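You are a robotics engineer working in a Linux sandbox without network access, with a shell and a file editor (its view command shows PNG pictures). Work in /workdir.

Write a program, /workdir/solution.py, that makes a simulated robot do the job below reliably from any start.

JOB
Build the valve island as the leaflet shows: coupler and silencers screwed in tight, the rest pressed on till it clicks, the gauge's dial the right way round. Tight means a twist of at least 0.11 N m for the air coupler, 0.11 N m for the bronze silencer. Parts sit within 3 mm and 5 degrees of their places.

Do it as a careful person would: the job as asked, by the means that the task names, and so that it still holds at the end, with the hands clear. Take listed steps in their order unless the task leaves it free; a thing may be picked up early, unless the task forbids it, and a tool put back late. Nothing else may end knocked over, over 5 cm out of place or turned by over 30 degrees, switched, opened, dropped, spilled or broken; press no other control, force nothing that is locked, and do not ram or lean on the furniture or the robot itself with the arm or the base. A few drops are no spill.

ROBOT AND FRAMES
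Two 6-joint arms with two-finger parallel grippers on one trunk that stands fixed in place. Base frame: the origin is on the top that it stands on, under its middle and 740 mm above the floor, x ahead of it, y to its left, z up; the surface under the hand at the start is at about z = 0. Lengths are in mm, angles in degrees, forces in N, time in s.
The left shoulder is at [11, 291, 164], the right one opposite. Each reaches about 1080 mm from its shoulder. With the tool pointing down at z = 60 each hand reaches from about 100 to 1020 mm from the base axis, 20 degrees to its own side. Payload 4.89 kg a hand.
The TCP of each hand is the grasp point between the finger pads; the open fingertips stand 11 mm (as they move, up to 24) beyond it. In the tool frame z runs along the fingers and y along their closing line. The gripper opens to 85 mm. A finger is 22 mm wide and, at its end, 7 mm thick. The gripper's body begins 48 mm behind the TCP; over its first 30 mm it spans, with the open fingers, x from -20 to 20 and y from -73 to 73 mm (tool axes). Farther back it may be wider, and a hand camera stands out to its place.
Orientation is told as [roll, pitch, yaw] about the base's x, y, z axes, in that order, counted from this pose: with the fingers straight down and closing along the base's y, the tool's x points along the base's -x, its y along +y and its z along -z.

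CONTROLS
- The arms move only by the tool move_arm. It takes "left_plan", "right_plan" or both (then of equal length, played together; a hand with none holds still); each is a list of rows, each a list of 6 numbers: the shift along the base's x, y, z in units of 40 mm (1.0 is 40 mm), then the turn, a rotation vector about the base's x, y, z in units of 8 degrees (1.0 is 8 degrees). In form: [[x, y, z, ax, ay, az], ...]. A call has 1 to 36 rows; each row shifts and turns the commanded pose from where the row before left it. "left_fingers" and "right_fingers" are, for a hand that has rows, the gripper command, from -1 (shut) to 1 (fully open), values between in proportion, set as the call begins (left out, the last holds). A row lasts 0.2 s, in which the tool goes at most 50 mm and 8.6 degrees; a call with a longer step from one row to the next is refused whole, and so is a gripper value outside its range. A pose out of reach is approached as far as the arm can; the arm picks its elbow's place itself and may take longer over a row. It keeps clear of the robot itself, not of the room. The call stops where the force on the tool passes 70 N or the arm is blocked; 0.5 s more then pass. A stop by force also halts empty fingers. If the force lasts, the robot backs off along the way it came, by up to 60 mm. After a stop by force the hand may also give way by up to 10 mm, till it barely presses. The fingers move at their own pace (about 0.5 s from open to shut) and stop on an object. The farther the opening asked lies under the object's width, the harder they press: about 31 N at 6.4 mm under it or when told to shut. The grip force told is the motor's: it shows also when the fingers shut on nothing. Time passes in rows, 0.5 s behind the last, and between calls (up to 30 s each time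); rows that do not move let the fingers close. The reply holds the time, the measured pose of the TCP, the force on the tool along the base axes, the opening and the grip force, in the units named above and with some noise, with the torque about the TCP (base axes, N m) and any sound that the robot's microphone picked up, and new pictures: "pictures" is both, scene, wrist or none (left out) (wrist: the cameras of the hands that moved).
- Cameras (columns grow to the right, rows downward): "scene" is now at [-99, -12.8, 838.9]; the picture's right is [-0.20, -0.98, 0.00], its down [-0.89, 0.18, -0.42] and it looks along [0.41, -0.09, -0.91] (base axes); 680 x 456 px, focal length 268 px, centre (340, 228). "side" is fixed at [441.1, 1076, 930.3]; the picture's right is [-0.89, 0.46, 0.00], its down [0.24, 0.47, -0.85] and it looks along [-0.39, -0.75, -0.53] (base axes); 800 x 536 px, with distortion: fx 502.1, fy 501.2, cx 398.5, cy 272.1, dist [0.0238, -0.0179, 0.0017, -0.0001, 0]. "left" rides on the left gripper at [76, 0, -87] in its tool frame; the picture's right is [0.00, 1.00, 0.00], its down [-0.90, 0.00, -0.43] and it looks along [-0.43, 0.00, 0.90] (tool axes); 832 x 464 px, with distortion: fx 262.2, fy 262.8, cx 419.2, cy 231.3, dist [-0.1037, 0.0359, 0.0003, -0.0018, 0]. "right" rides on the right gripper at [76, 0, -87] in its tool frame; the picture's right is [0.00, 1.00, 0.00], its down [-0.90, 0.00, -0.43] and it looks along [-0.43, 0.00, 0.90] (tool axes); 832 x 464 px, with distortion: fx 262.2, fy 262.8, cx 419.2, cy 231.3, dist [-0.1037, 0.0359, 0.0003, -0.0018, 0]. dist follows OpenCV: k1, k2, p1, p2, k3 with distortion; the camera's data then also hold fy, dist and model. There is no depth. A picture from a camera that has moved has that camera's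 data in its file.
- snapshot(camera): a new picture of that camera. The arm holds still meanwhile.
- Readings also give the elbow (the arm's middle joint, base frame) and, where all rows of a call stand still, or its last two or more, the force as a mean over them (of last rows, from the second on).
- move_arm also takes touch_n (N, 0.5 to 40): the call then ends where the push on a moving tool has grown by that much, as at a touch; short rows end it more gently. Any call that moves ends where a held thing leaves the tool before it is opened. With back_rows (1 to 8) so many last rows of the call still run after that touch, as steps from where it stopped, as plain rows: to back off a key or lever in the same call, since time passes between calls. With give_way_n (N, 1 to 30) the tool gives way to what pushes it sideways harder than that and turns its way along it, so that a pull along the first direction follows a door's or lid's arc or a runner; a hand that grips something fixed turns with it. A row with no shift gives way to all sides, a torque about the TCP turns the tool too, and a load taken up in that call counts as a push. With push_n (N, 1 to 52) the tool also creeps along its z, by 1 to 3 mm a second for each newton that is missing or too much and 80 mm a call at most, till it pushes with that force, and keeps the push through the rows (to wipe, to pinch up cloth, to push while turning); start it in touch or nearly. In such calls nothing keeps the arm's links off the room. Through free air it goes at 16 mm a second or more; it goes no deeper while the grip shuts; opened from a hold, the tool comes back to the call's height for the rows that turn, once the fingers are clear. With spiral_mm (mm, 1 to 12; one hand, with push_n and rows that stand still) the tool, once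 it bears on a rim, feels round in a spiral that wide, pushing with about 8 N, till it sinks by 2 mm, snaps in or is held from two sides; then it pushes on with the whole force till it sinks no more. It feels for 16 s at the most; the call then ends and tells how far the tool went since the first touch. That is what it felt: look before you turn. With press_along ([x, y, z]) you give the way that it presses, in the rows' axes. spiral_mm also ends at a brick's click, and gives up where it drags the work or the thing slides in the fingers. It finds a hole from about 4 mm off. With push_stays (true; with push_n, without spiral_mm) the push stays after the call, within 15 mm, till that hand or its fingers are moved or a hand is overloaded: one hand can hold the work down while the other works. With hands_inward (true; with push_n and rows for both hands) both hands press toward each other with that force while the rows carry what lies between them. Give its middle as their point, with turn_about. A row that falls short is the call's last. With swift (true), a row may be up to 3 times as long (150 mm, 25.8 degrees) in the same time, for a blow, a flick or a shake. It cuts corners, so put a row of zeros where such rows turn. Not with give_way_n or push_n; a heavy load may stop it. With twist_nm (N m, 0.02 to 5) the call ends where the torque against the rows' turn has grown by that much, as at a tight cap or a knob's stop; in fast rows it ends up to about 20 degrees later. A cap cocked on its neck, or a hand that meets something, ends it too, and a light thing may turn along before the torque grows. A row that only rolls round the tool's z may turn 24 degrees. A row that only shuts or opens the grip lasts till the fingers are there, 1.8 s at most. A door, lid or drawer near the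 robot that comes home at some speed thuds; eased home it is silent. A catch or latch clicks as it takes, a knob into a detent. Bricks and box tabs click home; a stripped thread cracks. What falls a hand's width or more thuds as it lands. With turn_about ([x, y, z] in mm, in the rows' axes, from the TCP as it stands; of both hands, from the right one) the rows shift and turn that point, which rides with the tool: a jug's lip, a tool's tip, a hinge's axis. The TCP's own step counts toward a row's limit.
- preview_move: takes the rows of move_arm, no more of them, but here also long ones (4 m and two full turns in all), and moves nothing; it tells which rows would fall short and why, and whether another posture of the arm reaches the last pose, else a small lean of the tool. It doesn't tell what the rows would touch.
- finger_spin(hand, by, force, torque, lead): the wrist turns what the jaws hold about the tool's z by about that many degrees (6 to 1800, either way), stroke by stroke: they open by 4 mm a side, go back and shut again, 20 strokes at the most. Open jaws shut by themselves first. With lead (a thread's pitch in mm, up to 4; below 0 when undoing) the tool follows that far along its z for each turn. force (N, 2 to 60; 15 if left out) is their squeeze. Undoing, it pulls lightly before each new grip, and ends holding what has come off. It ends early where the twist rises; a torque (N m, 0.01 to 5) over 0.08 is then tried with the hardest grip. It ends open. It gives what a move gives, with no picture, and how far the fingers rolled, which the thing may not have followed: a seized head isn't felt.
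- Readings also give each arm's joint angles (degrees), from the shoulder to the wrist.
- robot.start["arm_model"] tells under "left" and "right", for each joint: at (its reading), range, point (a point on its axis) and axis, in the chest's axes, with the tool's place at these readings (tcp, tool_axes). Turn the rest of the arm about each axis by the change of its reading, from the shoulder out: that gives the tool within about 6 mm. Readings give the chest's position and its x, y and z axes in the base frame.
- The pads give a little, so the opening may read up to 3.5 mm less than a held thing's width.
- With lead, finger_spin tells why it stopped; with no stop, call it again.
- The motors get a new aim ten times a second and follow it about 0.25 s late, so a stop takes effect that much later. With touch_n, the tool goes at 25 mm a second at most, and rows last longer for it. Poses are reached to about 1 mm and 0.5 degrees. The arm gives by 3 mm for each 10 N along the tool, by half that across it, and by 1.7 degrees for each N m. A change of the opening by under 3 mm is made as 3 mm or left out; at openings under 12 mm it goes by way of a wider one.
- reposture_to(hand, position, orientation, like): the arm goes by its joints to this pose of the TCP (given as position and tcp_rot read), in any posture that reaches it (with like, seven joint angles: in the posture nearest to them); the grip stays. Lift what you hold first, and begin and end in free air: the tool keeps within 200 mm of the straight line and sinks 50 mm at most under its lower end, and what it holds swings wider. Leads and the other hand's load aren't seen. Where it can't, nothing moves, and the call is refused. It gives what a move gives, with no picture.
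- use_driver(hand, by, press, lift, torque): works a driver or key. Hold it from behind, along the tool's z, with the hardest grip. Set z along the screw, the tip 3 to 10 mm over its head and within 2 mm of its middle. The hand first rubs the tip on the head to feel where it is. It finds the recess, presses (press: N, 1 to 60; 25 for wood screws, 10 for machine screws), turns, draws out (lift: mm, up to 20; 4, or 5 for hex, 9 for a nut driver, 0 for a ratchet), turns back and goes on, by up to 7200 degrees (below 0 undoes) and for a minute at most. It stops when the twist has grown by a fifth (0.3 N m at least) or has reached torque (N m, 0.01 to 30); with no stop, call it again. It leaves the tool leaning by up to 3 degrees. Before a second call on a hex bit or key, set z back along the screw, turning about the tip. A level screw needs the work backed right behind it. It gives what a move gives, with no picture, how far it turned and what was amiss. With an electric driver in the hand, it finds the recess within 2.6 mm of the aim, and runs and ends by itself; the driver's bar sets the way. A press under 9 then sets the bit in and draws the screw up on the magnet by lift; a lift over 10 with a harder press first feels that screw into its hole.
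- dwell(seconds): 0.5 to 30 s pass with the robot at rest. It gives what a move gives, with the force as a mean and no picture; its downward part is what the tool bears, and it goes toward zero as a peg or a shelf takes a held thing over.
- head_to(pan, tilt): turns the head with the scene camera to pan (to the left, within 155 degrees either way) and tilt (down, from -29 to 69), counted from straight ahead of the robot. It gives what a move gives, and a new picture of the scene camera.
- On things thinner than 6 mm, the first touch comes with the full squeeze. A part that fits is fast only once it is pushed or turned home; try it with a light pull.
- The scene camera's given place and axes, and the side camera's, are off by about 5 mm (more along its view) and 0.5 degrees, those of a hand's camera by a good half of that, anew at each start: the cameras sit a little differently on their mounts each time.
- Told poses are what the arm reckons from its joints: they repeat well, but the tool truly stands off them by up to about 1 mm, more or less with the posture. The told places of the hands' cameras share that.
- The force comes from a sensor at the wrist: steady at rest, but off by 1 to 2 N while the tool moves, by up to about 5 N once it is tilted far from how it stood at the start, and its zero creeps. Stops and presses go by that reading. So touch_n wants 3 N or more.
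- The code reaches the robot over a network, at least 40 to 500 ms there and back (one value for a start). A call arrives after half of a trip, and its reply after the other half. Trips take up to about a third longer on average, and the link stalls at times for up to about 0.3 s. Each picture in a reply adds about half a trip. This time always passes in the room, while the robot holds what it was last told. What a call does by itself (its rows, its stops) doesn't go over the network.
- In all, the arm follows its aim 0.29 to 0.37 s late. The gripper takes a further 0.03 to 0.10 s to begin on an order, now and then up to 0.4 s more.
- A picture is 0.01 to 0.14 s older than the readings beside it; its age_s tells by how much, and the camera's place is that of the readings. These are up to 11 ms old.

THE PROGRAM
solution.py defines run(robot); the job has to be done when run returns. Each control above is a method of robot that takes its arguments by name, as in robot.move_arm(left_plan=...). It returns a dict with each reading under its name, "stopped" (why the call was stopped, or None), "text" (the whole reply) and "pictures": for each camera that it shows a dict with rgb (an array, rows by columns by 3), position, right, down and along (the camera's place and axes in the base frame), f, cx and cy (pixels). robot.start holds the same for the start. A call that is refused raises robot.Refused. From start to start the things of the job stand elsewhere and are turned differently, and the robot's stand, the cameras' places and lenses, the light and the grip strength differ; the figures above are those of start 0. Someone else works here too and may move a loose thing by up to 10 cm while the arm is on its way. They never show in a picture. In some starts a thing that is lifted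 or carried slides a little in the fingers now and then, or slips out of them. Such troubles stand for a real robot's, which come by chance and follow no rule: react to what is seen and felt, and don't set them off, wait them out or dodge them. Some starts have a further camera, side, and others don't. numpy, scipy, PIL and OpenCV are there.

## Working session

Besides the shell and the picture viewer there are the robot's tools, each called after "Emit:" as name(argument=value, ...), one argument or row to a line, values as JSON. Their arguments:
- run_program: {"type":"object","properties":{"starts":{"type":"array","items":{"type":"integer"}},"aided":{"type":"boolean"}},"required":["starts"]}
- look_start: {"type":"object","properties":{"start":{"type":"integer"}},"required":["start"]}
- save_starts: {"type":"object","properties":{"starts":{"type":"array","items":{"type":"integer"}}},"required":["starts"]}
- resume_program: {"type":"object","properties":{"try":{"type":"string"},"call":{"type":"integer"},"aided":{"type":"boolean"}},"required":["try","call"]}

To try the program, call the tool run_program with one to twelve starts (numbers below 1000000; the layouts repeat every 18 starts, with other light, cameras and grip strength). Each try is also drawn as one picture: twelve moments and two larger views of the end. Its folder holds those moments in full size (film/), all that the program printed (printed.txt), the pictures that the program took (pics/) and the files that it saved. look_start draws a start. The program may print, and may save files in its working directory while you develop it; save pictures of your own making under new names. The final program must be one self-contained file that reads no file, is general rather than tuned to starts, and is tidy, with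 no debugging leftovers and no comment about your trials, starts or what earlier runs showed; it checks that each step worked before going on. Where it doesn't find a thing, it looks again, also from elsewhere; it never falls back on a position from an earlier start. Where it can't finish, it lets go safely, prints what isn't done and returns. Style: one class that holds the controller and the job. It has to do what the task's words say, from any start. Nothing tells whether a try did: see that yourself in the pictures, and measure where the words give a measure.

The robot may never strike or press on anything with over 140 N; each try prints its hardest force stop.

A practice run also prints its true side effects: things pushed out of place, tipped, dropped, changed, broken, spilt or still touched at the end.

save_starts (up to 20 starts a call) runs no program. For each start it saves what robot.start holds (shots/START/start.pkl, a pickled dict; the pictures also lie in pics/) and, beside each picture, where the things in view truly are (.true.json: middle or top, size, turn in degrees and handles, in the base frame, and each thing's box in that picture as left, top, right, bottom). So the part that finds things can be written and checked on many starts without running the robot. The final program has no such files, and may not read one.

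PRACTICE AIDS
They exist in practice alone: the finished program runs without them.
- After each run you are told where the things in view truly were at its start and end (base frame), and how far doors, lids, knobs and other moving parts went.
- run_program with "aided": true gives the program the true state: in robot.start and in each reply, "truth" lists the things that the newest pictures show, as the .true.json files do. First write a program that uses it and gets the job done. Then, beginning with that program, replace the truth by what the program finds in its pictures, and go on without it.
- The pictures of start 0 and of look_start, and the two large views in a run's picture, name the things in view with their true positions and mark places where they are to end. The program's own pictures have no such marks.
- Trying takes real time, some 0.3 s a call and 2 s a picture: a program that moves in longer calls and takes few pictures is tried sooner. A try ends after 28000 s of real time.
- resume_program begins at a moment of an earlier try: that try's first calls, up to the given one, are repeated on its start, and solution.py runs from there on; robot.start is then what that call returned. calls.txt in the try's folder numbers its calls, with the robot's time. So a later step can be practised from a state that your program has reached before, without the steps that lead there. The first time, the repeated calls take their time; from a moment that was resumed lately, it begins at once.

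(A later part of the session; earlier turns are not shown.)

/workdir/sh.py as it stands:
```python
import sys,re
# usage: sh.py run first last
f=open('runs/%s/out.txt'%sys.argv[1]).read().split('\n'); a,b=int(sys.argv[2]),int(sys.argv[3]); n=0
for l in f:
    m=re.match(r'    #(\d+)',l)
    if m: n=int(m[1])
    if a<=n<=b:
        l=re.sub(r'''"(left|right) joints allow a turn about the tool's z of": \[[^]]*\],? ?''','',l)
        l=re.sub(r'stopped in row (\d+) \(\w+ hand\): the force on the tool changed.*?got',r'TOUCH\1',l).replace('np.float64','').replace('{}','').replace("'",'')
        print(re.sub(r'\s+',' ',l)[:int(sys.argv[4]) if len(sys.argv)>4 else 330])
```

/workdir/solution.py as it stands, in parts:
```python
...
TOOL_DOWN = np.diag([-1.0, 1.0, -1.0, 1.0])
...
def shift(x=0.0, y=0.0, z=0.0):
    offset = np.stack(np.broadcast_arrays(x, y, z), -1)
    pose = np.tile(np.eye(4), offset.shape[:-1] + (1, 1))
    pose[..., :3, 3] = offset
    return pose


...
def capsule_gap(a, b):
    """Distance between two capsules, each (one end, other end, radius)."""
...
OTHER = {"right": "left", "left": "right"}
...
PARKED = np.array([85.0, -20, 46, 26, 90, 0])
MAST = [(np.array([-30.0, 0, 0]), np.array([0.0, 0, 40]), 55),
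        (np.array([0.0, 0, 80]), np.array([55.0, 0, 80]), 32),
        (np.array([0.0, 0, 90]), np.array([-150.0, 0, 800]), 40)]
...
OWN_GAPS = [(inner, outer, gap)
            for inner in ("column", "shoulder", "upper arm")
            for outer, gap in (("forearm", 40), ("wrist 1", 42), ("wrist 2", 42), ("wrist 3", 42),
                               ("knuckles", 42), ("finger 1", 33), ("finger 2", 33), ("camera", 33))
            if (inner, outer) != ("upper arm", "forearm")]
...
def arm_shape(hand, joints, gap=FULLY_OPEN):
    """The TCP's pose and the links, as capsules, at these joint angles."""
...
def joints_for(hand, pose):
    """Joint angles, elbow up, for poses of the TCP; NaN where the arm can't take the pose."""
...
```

```bash
cd /workdir; python sh.py 024_start30 280 310 330; sed -n 150,302p src/a_geo.py
```

```text
 #280 967 move r n3 d[ 0. 0. 55.] -> p[ 400. -443.9 85.8] r[ 0.2 -14.7 -90.2] F[-0.8 0.4 -1.6] g64.0 
967 pick = True (cpu 0.0, #280)
 #281 973 move r n25 d[-120.6 -0.1 35.6] -> p[ 279.7 -444. 122. ] r[ 0.1 -15.3 90. ] F[-0.3 -0.4 -1.8] g64.0 
 #282 975 move r n2 d[ 0.1 -0. -38.1] {touch_n: 4} -> p[ 279.6 -444.2 83.4] r[ -0.3 -15.1 90.1] F[-0.1 -0.9 -1.6] g64.0 
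 #283 977 move r n9 d[ 0.2 0.2 -21.5] {touch_n: 3.5} -> p[ 279.8 -444.7 75.5] r[ -0.3 -15. 90.2] F[-0.1 -1.1 -0.5] g64.0 row 6 (right hand): TOUCH 
 #284 982 move r n3 d[0. 0. 0.] {push_n: 30, spiral_mm: 4} -> p[ 280. -445.6 67.7] r[ 0.2 -15.9 90.1] F[-1.3 -0.5 1.2] g64.0 row 3 (right hand): SANK {the right tool went since the first touch: [0.1, -1.1, -7.5], heard: snap}
 #285 984 move r n2 d[0. 0. 0.] {right_fingers: 0.69} -> p[ 280. -445.7 67.7] r[ 0.2 -15.9 90.1] F[-0.9 -0.9 -0.7] g72.0 
 #286 985 move r n3 d[ 0. 0. 55.] -> p[ 280. -445.2 122.8] r[ 0.2 -15.8 90.1] F[-0.1 -1.1 -0.6] g72.0 
985 fit = True (cpu 0.1, #286)
985 do_step = True (cpu 10.3, #286)
985 > do_step blue valve [ 20. -50. 36.]
985 plan = [blue valve left w64 gap79 cost127 pick[ 129.5 -256. 25.5] lean30 place[ 211.3 -176.2 27. ] lean60 grip[ -0. -13.5 27.1] ] (cpu 0.3, #286)
985 > inspect [ 131. -255.5 12. ] left
 #287 990 move r n19 d[-342.4 162.8 551.3] -> p[ -62.2 -283. 673.5] r[-0.1 -0.1 85.1] F[-0.4 -0.6 -0.4] g72.0 
 #288 996 move l n22 d[ 244.1 -567.1 -586.2] {left_fingers: 1.0} -> p[ 181.6 -285. 87.9] r[ -0.1 0.1 -30. ] F[0. 0. 0.3] g85.2 
 #290 1003 move l n23 d[-86.8 44.9 9.9] {left_fingers: 1.0} -> p[ 94.8 -239.8 98. ] r[ -3. -11.5 150.3] F[ 0.6 -0.2 0.6] g85.2 
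1003 inspect = <blue valve [ 129.9 -256.2 12. ] t90 y111 L0.90> (cpu 1.0, #291)
 truth blue valve [(blue solenoid valve, array([-0.1, -0.2, 0. ]))]
1003 plan = [blue valve left w64 gap79 cost131 pick[ 128.4 -256.7 25.5] lean30 place[ 132.9 -207.1 27. ] lean60 grip[ -0. -13.5 27.1] ] (cpu 0.3, #291)
 #292 1012 move l n31 d[ 33.2 -17.3 -17.6] {left_fingers: 0.86} -> p[ 128.4 -257.7 80.2] r[ 0.1 -30.3 20.9] F[1. 2.5 1.2] g79.2 
 #293 1014 move l n3 d[ 0. 1. -54.7] {touch_n: 6} -> p[ 127.6 -257.1 37.2] r[ 0.1 -30.2 20.8] F[1. 2.9 1. ] g79.2 {left hand out of reach, approached as far as the arm can: "row 3 (row 3: the arm would meet the robots body; short by 11.0 mm and 0.0 degrees)"}
 #294 1016 move l n2 d[0. 0. 0.] {left_fingers: 0.86} -> p[ 127.6 -257. 37.2] r[ 0.1 -30.2 20.8] F[1.2 2.6 1.1] g79.2 
 #295 1018 move l n3 d[ 0. 0. 55.] -> p[ 127.7 -256.9 91.6] r[ 0. -30.1 21.3] F[1.5 2.8 0.1] g79.2 
1018 pick = False (cpu 0.0, #295)
1018 > inspect [ 128.1 -256.8 0. ]
 #296 1020 move l n5 d[50.2 0.1 81. ] {left_fingers: 1.0} -> p[ 177.6 -256.9 173. ] r[-0.1 0. -0.1] F[-0.7 0.4 -0.5] g85.2 
 #298 1023 move l n8 d[-24.1 -6.1 5.6] {left_fingers: 1.0} -> p[ 154.9 -262.8 178.3] r[ -6. -10.3 -59.4] F[-1.1 0.1 -0.8] g85.2 
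1023 inspect = <blue valve [ 130. -256.5 12. ] t90 y110 L0.86> <green valve [127.7 -73.7 12. ] t90 y62 L0.74> (cpu 0.9, #299)
 truth blue valve [(blue solenoid valve, array([-0. , -0.5, 0. ]))]
 truth green valve [(green solenoid valve, array([0.7, 0.3, 0. ]))]
1023 recover = None (cpu 0.9, #299)
1023 plan = [blue valve left w64 gap79 cost126 pick[ 128.5 -257.1 25.5] lean30 place[ 132.9 -207.1 27. ] lean60 grip[ -0. -13.5 27.1] ] (cpu 0.3, #299)
1023 > inspect [ 130. -256.5 12. ] left
 #300 1027 move l n8 d[ 33.5 6.1 -89.3] {left_fingers: 1.0} -> p[ 187.8 -256.2 88.9] r[-0.2 -0.1 0.1] F[-0.6 0. -0.1] g85.2 
 #302 1035 move l n27 d[-94.4 15.3 9.1] {left_fingers: 1.0} -> p[ 92.9 -241.1 98.1] r[ -3. -11.6 150.3] F[ 0.5 -0.5 0.6] g85.2 
1035 inspect = <blue valve [ 130. -256.5 12. ] t90 y111 L0.89> (cpu 0.9, #303)
 truth blue valve [(blue solenoid valve, array([ 0. , -0.5, 0. ]))]
1035 plan = [blue valve left w64 gap79 cost136 pick[ 128.6 -257.1 25.5] lean30 place[ 212.9 -171.7 27. ] lean60 grip[ -0. -13.5 27.1] ] (cpu 0.4, #303)
 #304 1044 move l n31 d[ 35.1 -15.7 -18.1] {left_fingers: 0.86} -> p[ 128. -257. 80.4] r[ 0.1 -29.9 20.4] F[0.9 2.7 1.1] g79.2 
 #305 1047 move l n3 d[ 0.6 -0.1 -54.9] {touch_n: 6} -> p[ 128.6 -257.1 37.5] r[ 0.1 -29.8 20.3] F[1. 2.6 0.9] g79.2 {left hand out of reach, approached as far as the arm can: "row 3 (row 3: the arm would meet the robots body; short by 13.0 mm and 0.0 degrees)"}
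 #306 1048 move l n2 d[0. 0. 0.] {left_fingers: 0.86} -> p[ 128.5 -257.1 37.5] r[ 0.1 -29.8 20.3] F[1.2 2.7 0.7] g79.2 
 #307 1050 move l n3 d[ 0. 0. 55.] -> p[ 128.2 -257. 92.8] r[ 0.1 -29.8 20.3] F[0.7 2.4 0. ] g79.2 
1050 pick = False (cpu 0.0, #307)
1050 > inspect [ 128.4 -257. 0. ]
 #308 1052 move l n5 d[50.1 -0.3 80. ] {left_fingers: 1.0} -> p[ 178.5 -257.2 173.3] r[-0.1 -0.5 0.2] F[-0.3 0.5 -0.8] g85.2 
 #310 1056 move l n8 d[10.7 43.2 -8.8] {left_fingers: 1.0} -> p[ 189.5 -214.1 163.4] r[10.5 6.1 60.7] F[-0.9 -1. 0.4] g85.2 
1056 inspect = <blue valve [ 129.7 -256.8 12. ] t90 y111 L0.87> <green valve [127.8 -73.6 12. ] t90 y61 L0.74> (cpu 1.0, #311)
 truth blue valve [(blue solenoid valve, array([-0.3, -0.8, 0. ]))]
 truth green valve [(green solenoid valve, array([0.8, 0.4, 0. ]))]
1056 recover = None (cpu 1.0, #311)
1056 plan = [blue valve left w64 gap79 cost134 pick[ 128.2 -257.3 25.5] lean30 place[ 132.9 -207.1 27. ] lean60 grip[ -0. -13.5 27.1] ] (cpu 0.3, #311)
1056 > inspect [ 129.7 -256.8 12. ] left
PARKED = np.array([85.0, -20, 46, 26, 90, 0])
MAST = [(np.array([-30.0, 0, 0]), np.array([0.0, 0, 40]), 55),
        (np.array([0.0, 0, 80]), np.array([55.0, 0, 80]), 32),
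        (np.array([0.0, 0, 90]), np.array([-150.0, 0, 800]), 40)]
CAMERA_IN_TOOL = from_axes([0, 1, 0], [-0.9033, 0, -0.4291], [-0.4291, 0, 0.9033], [76, 0, -87])
PAD_HALF_WIDTH, PAD_THICKNESS, FULLY_OPEN = 11.0, 7.5, 85.0
# The distances that the robot keeps between the links of one arm.
OWN_GAPS = [(inner, outer, gap)
            for inner in ("column", "shoulder", "upper arm")
            for outer, gap in (("forearm", 40), ("wrist 1", 42), ("wrist 2", 42), ("wrist 3", 42),
                               ("knuckles", 42), ("finger 1", 33), ("finger 2", 33), ("camera", 33))
            if (inner, outer) != ("upper arm", "forearm")]
# The links as rows of balls: how many, and from where to where along a capsule whose ends are 0 and 1.
LINK_BALLS = (("upper arm", 7, 0, 1.1), ("elbow", 3, 0, 1), ("forearm", 10, 0, 1.09),
              ("wrist 1", 4, -0.07, 1), ("wrist 2", 5, -0.12, 1), ("wrist 3", 4, -0.07, 1))
# Kept out of until the bench is known: the room where tall things may stand, and where a wall may be.
TALL_THINGS = solid(HERE, (420, -1500, 0), (1500, 1500, 290))
FAR_AHEAD = solid(HERE, (660, -1500, 0), (1500, 1500, 1500))
# The points before the robot that are looked down on, one after the other, to find the manifold.
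OVERVIEWS = ((290, -180), (290, 200), (250, -520), (380, 0), (200, 0), (250, 520), (380, -350), (380, 350))


def arm_shape(hand, joints, gap=FULLY_OPEN):
    """The TCP's pose and the links, as capsules, at these joint angles."""
    q = np.radians(np.asarray(joints, float))[..., None]
    turned, raised, bent, pitched, swung, rolled = np.moveaxis(q, -2, 0)
    ahead = np.cos(turned) * [1, 0, 0] + np.sin(turned) * [0, MIRROR[hand], 0]
    side = -np.sin(turned) * [1, 0, 0] + np.cos(turned) * [0, MIRROR[hand], 0]

    def leaning(angle):
        return np.sin(angle) * ahead + np.cos(angle) * UP

    upper, fore = leaning(raised), leaning(raised + bent)
    wrist_up, wrist_ahead = leaning(raised + bent - pitched), leaning(raised + bent - pitched + np.pi / 2)
    base = SHOULDER[hand] + 0 * ahead
    shoulder, elbow = base + 138 * side, base + UPPER_ARM * upper + 7 * side
    wrist_1 = elbow + FOREARM * fore
    wrist_2 = wrist_1 + (WRIST_SIDE - 7) * side
    wrist_3 = wrist_2 + WRIST_AHEAD * wrist_ahead
    z = np.cos(swung) * side - np.sin(swung) * wrist_up
    x = np.sin(rolled) * (np.sin(swung) * side + np.cos(swung) * wrist_up) - np.cos(rolled) * wrist_ahead
    y = np.cross(z, x)
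    tcp = wrist_3 + TOOL_LENGTH * z
    links = {"column": (base - 164 * UP, base + 20 * UP, 62),
             "shoulder": (shoulder - 100 * side, shoulder + 20 * side, 60),
             "upper arm": (shoulder, shoulder + 400 * upper, 50),
             "elbow": (elbow + 20 * side, elbow + 140 * side, 55),
             "forearm": (elbow + 10 * fore, wrist_1, 38),
             "wrist 1": (wrist_1 - 20 * side, wrist_2, 40),
             "wrist 2": (wrist_2 - 10 * wrist_ahead, wrist_3 + 10 * wrist_ahead, 40),
             "wrist 3": (wrist_3 - 20 * z, tcp - 95 * z, 40),
             "knuckles": (tcp - 65 * z - 55 * y, tcp - 65 * z + 55 * y, 20),
             "finger 1": (tcp - 50 * z - (30 + 0.3 * gap) * y, tcp - (5.5 + gap / 2) * y, 14),
             "finger 2": (tcp - 50 * z + (30 + 0.3 * gap) * y, tcp + (5.5 + gap / 2) * y, 14),
             "camera": (tcp - 100 * z + 30 * x, tcp - 100 * z + 80 * x, 24)}
    return from_axes(x, y, z, tcp), links


def joints_for(hand, pose):
    """Joint angles, elbow up, for poses of the TCP; NaN where the arm can't take the pose."""
    mirror = np.array([1, MIRROR[hand], 1])
    x, z = pose[..., :3, 0] * mirror, pose[..., :3, 2] * mirror
    wrist = (place_of(pose) - SHOULDER[hand]) * mirror - TOOL_LENGTH * z
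    with np.errstate(invalid="ignore", divide="ignore"):
        turned = np.arctan2(wrist[..., 1], wrist[..., 0]) - np.arcsin(WRIST_SIDE / length(wrist[..., :2]))
        ahead = np.stack([np.cos(turned), np.sin(turned), 0 * turned], -1)
        side = np.cross(UP, ahead)
        swung = np.arccos(dot(z, side))[..., None]
        pitch = np.arctan2(-dot(z, ahead), -z[..., 2])[..., None]
        wrist_up = np.sin(pitch) * ahead + np.cos(pitch) * UP
        wrist_ahead = np.cos(pitch) * ahead - np.sin(pitch) * UP
        wrist = wrist - WRIST_AHEAD * wrist_ahead
        out, high = dot(wrist, ahead), wrist[..., 2]
        bent = np.arccos((out ** 2 + high ** 2 - UPPER_ARM ** 2 - FOREARM ** 2) / (2 * UPPER_ARM * FOREARM))
        sag = np.arctan2(FOREARM * np.sin(bent), UPPER_ARM + FOREARM * np.cos(bent))
        raised = np.arctan2(out, high) - sag
        rolled = np.arctan2(dot(x, np.sin(swung) * side + np.cos(swung) * wrist_up), -dot(x, wrist_ahead))
        q = np.stack([turned, raised, bent, raised + bent - pitch[..., 0], swung[..., 0], rolled], -1)
        q = (np.degrees(q) - JOINT_LOW) % 360 + JOINT_LOW
        return np.where((q <= JOINT_HIGH).all(-1, keepdims=True), q, np.nan)


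def fingertip(gap):
    """How far the fingertips stand beyond the TCP at this opening."""
    return math.sqrt(57.5 ** 2 - (gap / 2 - 5.7) ** 2) - 33


def fingertip_corners(gap):
    """The edges of both fingertips, as points in the tool frame."""
    sides = np.outer((-1, 1), (gap / 2, gap / 2 + PAD_THICKNESS)).ravel()
    return lattice((-PAD_HALF_WIDTH, 0, PAD_HALF_WIDTH), sides, (fingertip(gap),))


def hand_balls(gap):
    """The hand as balls (x, y, z, radius) in the tool frame; all but the pads with room to spare."""
    tip, pad = fingertip(gap), gap / 2
    across, faces = np.linspace(-PAD_HALF_WIDTH, PAD_HALF_WIDTH, 5), (pad, pad + PAD_THICKNESS)
    half = np.concatenate([lattice(across, faces, (tip, tip - 6), (0,)),
                           lattice(across[::4], faces, tip - np.arange(12, 40, 6), (0,)),
                           lattice((-7.5, 0, 7.5), (pad + 13.5,), tip - np.arange(7, 42, 7), (0,)),
                           lattice((-8, 8), (pad + 8, pad + 22), (tip - 49,), (13,)),
                           lattice((-9, 9), (pad / 2 + 38,), (tip / 2 - 64,), (16,)),
                           lattice((-9, 9), (12, 34, 56), (-62, -82), (16,)),
                           lattice((-46,), (9,), (-92, -113), (16,)),
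                           lattice((60, 74, 90), (10,), (-93, -107), (17,)),
                           lattice((0,), (10,), (-95, -125), (36,))])
    return np.concatenate([half, half * [1, -1, 1, 1]])


def arm_balls(tool, links, gap, load):
    """Middles and radii of the balls that make up an arm, its hand and the points that ride with it."""
    balls = np.concatenate([hand_balls(gap), np.pad(np.reshape(load, (-1, 3)), ((0, 0), (0, 1)))])
    middles, radii = [carried(tool, balls[:, :3])], [balls[:, 3]]
    for name, count, first, last in LINK_BALLS:
        start, end, radius = links[name]
        middles.append(start[:, None] + (end - start)[:, None] * np.linspace(first, last, count)[:, None])
        radii.append(np.full(count, radius + 10))
    return np.concatenate(middles, 1), np.concatenate(radii)


def room_to_itself(hand, links, other_joints):
    """What is to spare before an arm comes too near to its own links, the mast or the other arm."""
    others = MAST + list(arm_shape(OTHER[hand], other_joints)[1].values())
    others = [np.array(column, float)[:, None] for column in zip(*others)]
    spare = [length((links["wrist 3"][0] - SHOULDER[hand]) * LEVEL) - 125]
    spare += [capsule_gap(links[inner], links[outer]) - gap + 6 for inner, outer, gap in OWN_GAPS]
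    spare += [capsule_gap(link, others).min(0) - 22 for link in list(links.values())[2:]]
    return np.min(spare, 0)


def joint_path(hand, waypoints):
    """Joint angles along straight lines through the waypoints, one set for each row of a move."""
    path = [waypoints[0]]
    for a, b in zip(waypoints, waypoints[1:]):
        poses, _ = arm_shape(hand, np.linspace(a, b, 21))
        moved, turned = step_between(poses[:-1], poses[1:])
        rows = max(20 * length(moved).max() / 46, 20 * length(turned).max() / 8, np.abs(b - a).max() / 9, 1)
        path.extend(np.linspace(a, b, math.ceil(rows) + 1)[1:])


def vias(hand, joints):
    """The joint angles themselves, and raised or folded postures near them for a way to go by."""
    pose, _ = arm_shape(hand, joints)
    outward = heading(bearing(place_of(pose) - SHOULDER[hand]))
    offsets = [35 * UP, 80 * UP, 160 * UP, (90, 0, 40), (190, 0, 120),
               70 * outward + 40 * UP, 150 * outward + 80 * UP]
    raised = joints_for(hand, shift(*np.transpose(offsets)) @ pose)
    folded = np.array([[joints[0] - back, 0, bent, bent, 90, joints[5]]
                       for back, bent in ((0, 90), (0, 60), (35, 80))])
    return [joints] + [via for via in [*raised, *folded] if np.isfinite(via).all()]
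```

```bash
cd /workdir; cat > t30.py <<'E'
import sys; sys.path.insert(0,'.')
from solution import *
np.set_printoptions(suppress=True,precision=1)
def pose(p,r):
    T=shift(*p); T[:3,:3]=Rotation.from_euler('xyz',r,degrees=True).as_matrix(); return T@TOOL_DOWN
def rep(hand,T,gap):
    q=joints_for(hand,T); _,L=arm_shape(hand,q,gap); print(q)
    oth={('mast%d'%i):m for i,m in enumerate(MAST)}; oth.update({'o '+k:v for k,v in arm_shape(OTHER[hand],PARKED)[1].items()})
    d=sorted((round(float(capsule_gap(a,b)),1),n,m) for n,a in list(L.items())[2:] for m,b in oth.items()); print(d[:6])
    d=sorted((round(float(capsule_gap(L[i],L[o])-g),1),i,o) for i,o,g in OWN_GAPS); print(d[:3])
    for n in ('upper arm','forearm','wrist 1','wrist 2','wrist 3','camera'): print('  ',n,L[n][0],L[n][1])
rep('left',pose([127.6,-257.1,37.2],[0.1,-30.2,20.8]),79)
E
python t30.py; grep -h "out of reach" runs/*/out.txt | grep -v "^$" | sed -E 's/.*(move [lr]).*-> (p\[[^]]*\] r\[[^]]*\]).*(g[0-9.]+) .*\(row [0-9]+: (.*)/\1 \2 \3 \4/' | cut -c1-170 | awk '{k=substr($0,1,20); if(!(k in s)){s[k]=1;print}}' | tail -30; python sh.py 019_start27 440 448 260
```

```text
[ 83.   42.2  81.7 115.9 119.2 105.9]
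[(27.7, 'elbow', 'mast2'), (29.6, 'wrist 3', 'o column'), (31.1, 'wrist 2', 'o column'), (31.8, 'wrist 3', 'o shoulder'), (32.7, 'knuckles', 'o column'), (32.7, 'wrist 2', 'o shoulder')]
[(255.2, 'upper arm', 'wrist 2'), (264.4, 'upper arm', 'wrist 1'), (272.3, 'column', 'forearm')]
   upper arm [-77.  403.1 164. ] [-44.1 136.6 460.5]
   forearm [ 89.  127.7 473.4] [ 127.9 -186.9  260.3]
   wrist 1 [ 147.7 -184.4  260.3] [   1.8 -202.4  260.3]
   wrist 2 [   0.6 -192.6  261.7] [  15.2 -310.6  245. ]
   wrist 3 [   4.6 -304.3  263.6] [  83.  -274.2  119.3]
   camera [  56.4 -284.3  108.5] [  16.  -299.7   83.4]
move r p[ 227.6 -344.6  179.5] r[10.6  1.1 83.5] g48.0 the arm would meet the robot's body; short by 1.0 mm and 4.0 degrees)"}
move l p[ 129.6 -316.7   51.6] r[  -0.2   -7.3 -137.3] g16.1 the arm would meet the other arm; short by 13.0 mm and 0.0 degrees)'}
move l p[ 127.6 -257.1   37.2] r[  0.1 -30.2  20.8] g79.2 the arm would meet the robot's body; short by 11.0 mm and 0.0 degrees)"}
move l p[ 128.6 -257.1   37.5] r[  0.1 -29.8  20.3] g79.2 the arm would meet the robot's body; short by 13.0 mm and 0.0 degrees)"}
move l p[ 128.4 -256.6   36.6] r[  0.1 -29.8  21. ] g79.2 the arm would meet the robot's body; short by 11.0 mm and 0.0 degrees)"}
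move l p[ 129.4 -256.1   36.3] r[  0.2 -30.   20.2] g79.2 the arm would meet the robot's body; short by 12.0 mm and 0.0 degrees)"}
move l p[ 128.3 -255.8   35.3] r[  0.  -29.7  20.5] g79.2 the arm would meet the robot's body; short by 10.0 mm and 0.0 degrees)"}
move l p[ 128.5 -256.8   37.3] r[  0.2 -30.   20.2] g79.2 the arm would meet the robot's body; short by 12.0 mm and 0.0 degrees)"}
move l p[ 129.  -256.6   37.8] r[  0.  -30.2  20.5] g79.2 the arm would meet the robot's body; short by 13.0 mm and 0.0 degrees)"}
move l p[ 128.3 -257.4   39.3] r[ -0.1 -30.1  20.3] g79.2 the arm would meet the robot's body; short by 14.0 mm and 0.0 degrees)"}
move l p[ 128.8 -256.9   38.5] r[  0.  -29.9  20.3] g79.2 the arm would meet the robot's body; short by 13.0 mm and 0.0 degrees)"}
move l p[ 128.9 -257.2   37.7] r[ -0.3 -29.8  20.8] g79.2 the arm would meet the robot's body; short by 13.0 mm and 0.0 degrees)"}
move l p[ 128.1 -257.4   39. ] r[ -0.2 -30.1  20.7] g79.2 the arm would meet the robot's body; short by 14.0 mm and 0.0 degrees)"}
move l p[ 127.5 -256.7   38.1] r[ -0.2 -30.1  20.8] g79.2 the arm would meet the robot's body; short by 13.0 mm and 0.0 degrees)"}
move l p[ 128.7 -256.5   37.6] r[ -0.1 -30.   20.5] g79.2 the arm would meet the robot's body; short by 11.0 mm and 0.0 degrees)"}
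move l p[ 128.2 -256.8   37.3] r[  0.4 -30.1  20.4] g79.2 the arm would meet the robot's body; short by 12.0 mm and 0.0 degrees)"}
move l p[ 128.2 -257.1   38.3] r[  0.2 -30.1  20.4] g79.2 the arm would meet the robot's body; short by 13.0 mm and 0.0 degrees)"}
 #441 1283 move l n22 d[-83. -29.7 22.8] {left_fingers: -0.27} -> p[ 130.6 -316.5 82.4] r[ 0.3 -7.6 -137.4] F[0.3 0.4 0.5] g31.5 
 #442 1286 move l n3 d[ -0.6 -0.4 -54.9] {touch_n: 6} -> p[ 129.7 -317. 27.5] r[ -0.2 -7.3 -137.3] F[0.4 0.6 0.2] g31.5 
 #443 1288 move l n2 d[0. 0. 0.] {left_fingers: -1.0} -> p[ 129.7 -317. 27.4] r[ -0.2 -7.3 -137.3] F[0.6 0.8 0.3] g16.1 
 #444 1289 move l n3 d[ 0. 0. 55.] -> p[ 129.6 -316.7 51.6] r[ -0.2 -7.3 -137.3] F[0.6 0.5 0.1] g16.1 {left hand out of reach, approached as far as the arm can: row 2 (row 2: the arm would meet the other arm; short by 13.0 mm and 0.0 degrees)}
1289 pick = True (cpu 0.0, #444)
 #445 1293 move l n16 d[ 0.9 76.3 30.9] -> p[ 130.6 -240.8 82.2] r[ 0.1 -7.7 -17.3] F[ 0.8 -0.1 -0.1] g16.1 
 #446 1295 move l n2 d[ 0.4 0.5 -45.8] {touch_n: 4} -> p[ 131.4 -240.3 36.8] r[ 0.1 -7.7 -17.4] F[0.2 0. 0.1] g16.1 
 #447 1297 move l n6 d[ -0.4 -0. -14.4] {touch_n: 3.5} -> p[ 130.4 -240.7 27.1] r[ 0.1 -7.7 -17.4] F[ 0.2 -0.1 1.1] g16.1 row 6 (left hand): TOUCH 
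 #448 1299 move l n2 d[0. 0. 0.] {left_fingers: -0.44} -> p[ 130.4 -240.7 27.1] r[ 0.1 -7.7 -17.4] F[ 0.3 -0.1 0.4] g24.4 
```

View /workdir/runs/024_start30/film.png

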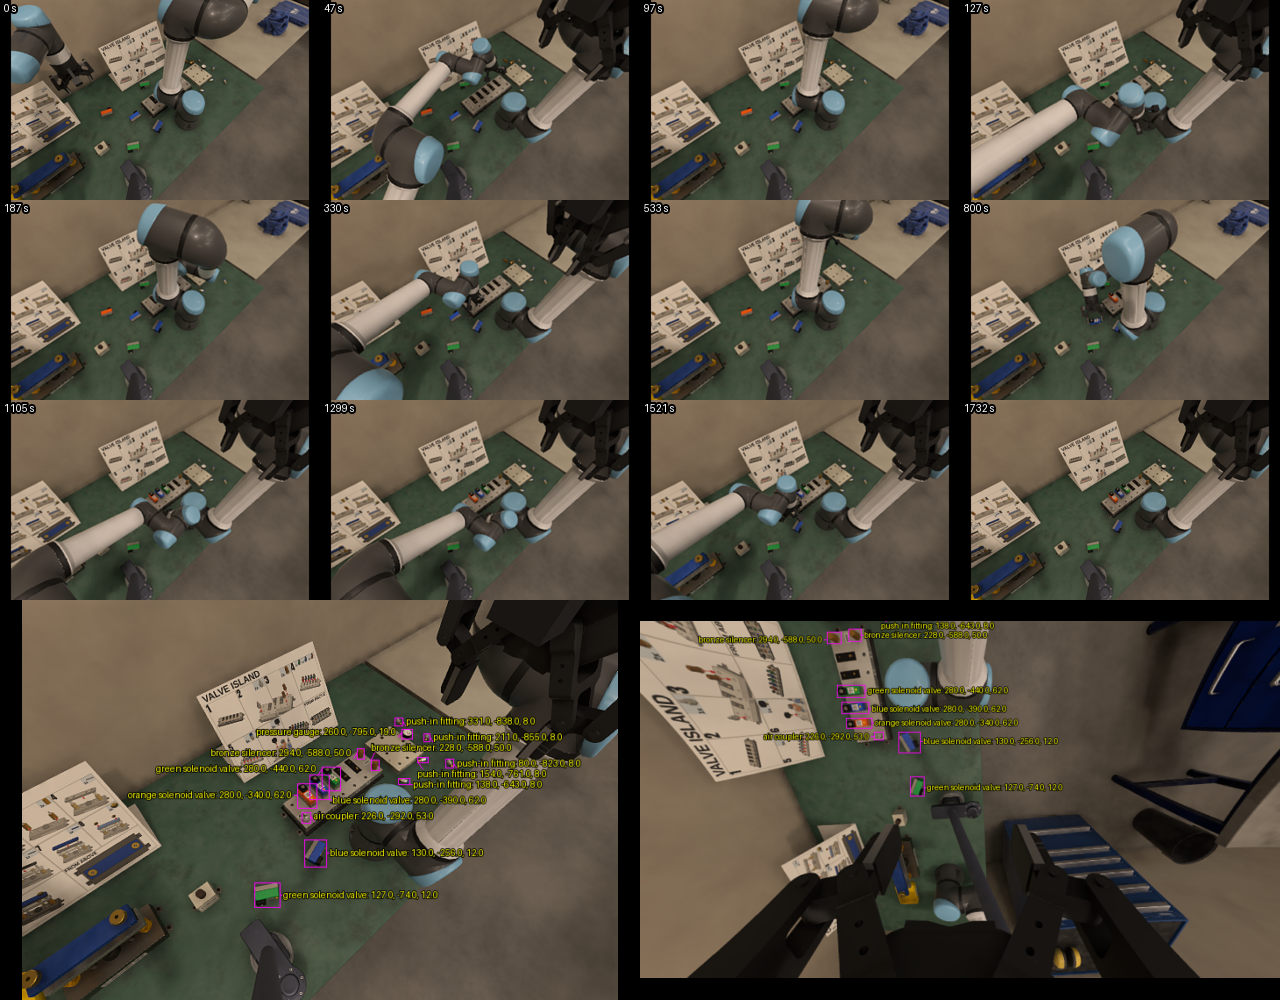

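```bash
cd /workdir; cp -r src src_v3; cat t21.py; cat rp.sh; cat tp.py | head -60; grep -n "grey\|\.votes\|heeded" src/*.py | grep -v "^src/x_" | cut -c1-140
```

```text
from vw import *
import sys,time
O={}; exec(''.join(open('src_v2/%s.py'%f).read() for f in ('a_geo','b_model','c_vision')),O)
for k,o in zip(KINDS,O['KINDS']):
    a,b=grips_for(k),O['grips_for'](o); print(k.name,len(a.poses),len(b.poses),np.abs(a.poses-b.poses).max().round(3),np.abs(a.costs-b.costs).max())
print(np.abs(hand_balls(40)-O['hand_balls'](40)).max())
n=0
for f in sorted(glob.glob('runs/017_start%s/views_*.pkl'%sys.argv[1])):
    d=loadv(f)
    if len(d['vs'])>3 and n>3: continue
    n+=1
    kinds=[k for k in KINDS if any(k is s[0] for s in STEPS[len(d['fitted']):])]
    old=[make_part(KIND[n],P,likeness=L) for n,P,L in d['found']]
    P=find_parts(d['vs'],d['M'],kinds,None,(lambda p:any(length(p-middle_of(o))<30 for o in old)) if d['close'] else lambda p:True,0.42 if d['close'] else .3)
    for o in old:
        c=[p for p in P if p.kind is o.kind and length(middle_of(p)-middle_of(o))<1.5 and p.pose[:3,2]@o.pose[:3,2]>.995]
        if not c: print(f[5:],'DIFF',show(o),[show(p) for p in P if length(middle_of(p)-middle_of(o))<20])
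    if len(P)!=len(old): print(f[5:],len(old),len(P))
print(n)
(python tp.py 0 1 2 4 5 6 7 8 > o1.txt 2>&1 & python tp.py 9 10 11 12 13 14 15 17 > o2.txt 2>&1; wait); cat o1.txt o2.txt | python -c "
import sys
for l in sys.stdin:
    p=l.strip().split(' | '); print(' | '.join([p[0]]+[q for q in p[1:] if 'NO' in q or 'DARE' in q or 'CLEAR' in q or q.count('>')>3]))"
for f in 'src/a_geo src/b_model src/c_vision'.split(): exec(open(f'{f}.py').read())
exec(open('src/d_ctrl.py').read()+open('src/e_job.py').read()); exec(open('mock.py').read())
import time,sys,pickle
np.set_printoptions(suppress=True,precision=0,linewidth=200)
def setup(s):
    m=Mock(s); b=ValveIslandBuilder(m); b.fold_up()
    L=[x for x in geo.truth(s) if x['name']=='leaflet'][0]
    b.manifold=shift(*MAN[s]); b.leaflet=leaflet_solid(inverse(b.manifold)@shift(*L['centre'][:2])@turn('z',L['yaw']+90)@shift(-96)); b.furnish()
    b.manifold_for={h:b.manifold for h in MIRROR}; return m,b
FAILS=[]
_route=ValveIslandBuilder.route
def route(self,hand,goal,gap):
    w=_route(self,hand,goal,gap)
    if w is None: pickle.dump(dict(hand=hand,goal=goal,gap=gap,state=self.state,held=self.held,loose=self.loose,fitted=self.fitted,furn=self.furniture,man=self.manifold),open('fails/%d.pkl'%(time.time()*1000),'wb'))
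    return w
ValveIslandBuilder.route=route
def job(b,m,verbose=True):
    bad=0; out=[]
    for kind,x,y in STEPS:
        home=shift(x,y,36-kind.sinks); txt=kind.name[:3]
        for k in range(4):
            parts=[p for p in b.loose if p.kind is kind]
            if not parts: txt+=' none'; break
            p=max(parts,key=lambda p:p.pose[2,2]) if k==0 else parts[-1]; t=time.time(); mv=b.plan(p,home); dt=time.time()-t
            if mv is None:
                mv,o=b.plan_clearing(p,home)
                if mv: txt+=' CLEAR'; b.forget([o]); b.loose.insert(0,make_part(o.kind,mv.place@inverse(mv.grip))); mv=b.plan(p,home)
            while mv is None and b.least_room>-2: b.least_room-=1; txt+=' DARE'; mv=b.plan(p,home)
            b.least_room=LEAST_ROOM
            if mv is None: txt+=' NOPLAN %s tilt %.0f (%.0fs)'%(middle_of(p),np.degrees(np.arccos(p.pose[2,2])),dt); bad+=1; b.forget([p]); break
            lean=lambda T:np.degrees(np.arccos(np.clip(-T[2,2],-1,1)))
            txt+=' %s%.0f>%.0f%s'%(mv.hand[0],lean(mv.pick),lean(mv.place),'!' if mv.gap-mv.width<10 else '')+(' c%.0f'%mv.cost if mv.cost>90 else '')+(' (%.0fs)'%dt if dt>3 else '')
            ok=b.come_over(mv.hand,mv.pick,mv.gap); b.forget([p]); b.held=mv; b.holds=lambda:True
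            ok2=b.come_over(mv.hand,mv.place); b.held=None
            if not(ok and ok2): txt+=' NOROUTE%d%d'%(ok,ok2); bad+=1
            if mv.final: b.fitted.append(make_part(kind,b.manifold@home)); break
            b.loose.append(make_part(kind,mv.place@inverse(mv.grip)))
        out.append(txt)
    return bad,out
if __name__=='__main__':
  INV=pickle.load(open('inv.pkl','rb'))
  for s in map(int,sys.argv[1:]):
    t=time.time(); m,b=setup(s); b.loose=[make_part([k for k in KINDS if k.name==n][0],P) for n,P in INV[s]]
    bad,out=job(b,m); print(s,'bad',bad,'cpu %.0f'%(time.time()-t),' | '.join(out),flush=True)
src/c_vision.py:14:    return Record(rgb=rgb, grey=rgb.astype(np.float32).mean(-1), lens=lens, told=pose, pose=pose)
src/c_vision.py:42:    seen = np.log(sample(view, view.grey, table) + 30)
src/c_vision.py:69:    shade = np.log(view.grey + 20)
src/c_vision.py:92:        if where.min() < 3 or (where + 4 > view.grey.shape[::-1]).any():
src/c_vision.py:94:        grey = map_coordinates(view.grey, [where[..., 1], where[..., 0]], prefilter=False)
src/c_vision.py:95:        rim = middle[:2] + rays[:, :2] * radii[np.gradient(grey, axis=1).argmax(1), None]
src/c_vision.py:185:    Colours are judged against the mat's. Hidden pixels don't vote, and the fixture's own greys and
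src/c_vision.py:213:    view.heeded = np.tile(~known.hidden, (len(COLOURS), 1, 1))
src/c_vision.py:214:    view.heeded[[GREY, WHITE, DULL]] &= ~known.fixture
src/c_vision.py:215:    view.heeded[BLACK] &= ~known.fixture | known.bright
src/c_vision.py:216:    most = np.where(view.heeded, 1, 0.3 * np.equal(COLOURS, WHITE)[:, None, None])
src/c_vision.py:218:    view.votes = np.where(known.hidden, 0, least + (most - least) * share).astype(np.float32)
src/c_vision.py:236:                  votes=[cv2.warpAffine(votes, warp, (size, size)) for votes in view.votes],
src/c_vision.py:237:                  heeded=[cv2.warpAffine(mask.view(np.uint8), warp, (size, size)) for mask in view.heeded])
src/c_vision.py:243:    free = np.ones(view.votes[0].shape, np.uint8)
src/c_vision.py:258:    return sum(cut.weight * cv2.mean(cut.votes[piece.colour], mask)[0] * cv2.countNonZero(mask)
src/c_vision.py:310:            counted = cut.heeded[piece.colour][mask > 0].sum() * cut.weight
src/c_vision.py:311:            given = cut.votes[piece.colour][mask > 0].sum() * cut.weight
src/c_vision.py:319:        around.append(cv2.mean(np.maximum(cut.votes[look.key.colour], 0), ring)[0])
src/c_vision.py:327:    patches = cv2.GaussianBlur(np.maximum(view.votes[look.key.colour], 0), (0, 0), size / 3.5)
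src/c_vision.py:434:                    view.votes[:, cv2.dilate(silhouette(view, kind, part.pose), np.ones((3, 3))) > 0] = -0.2
```

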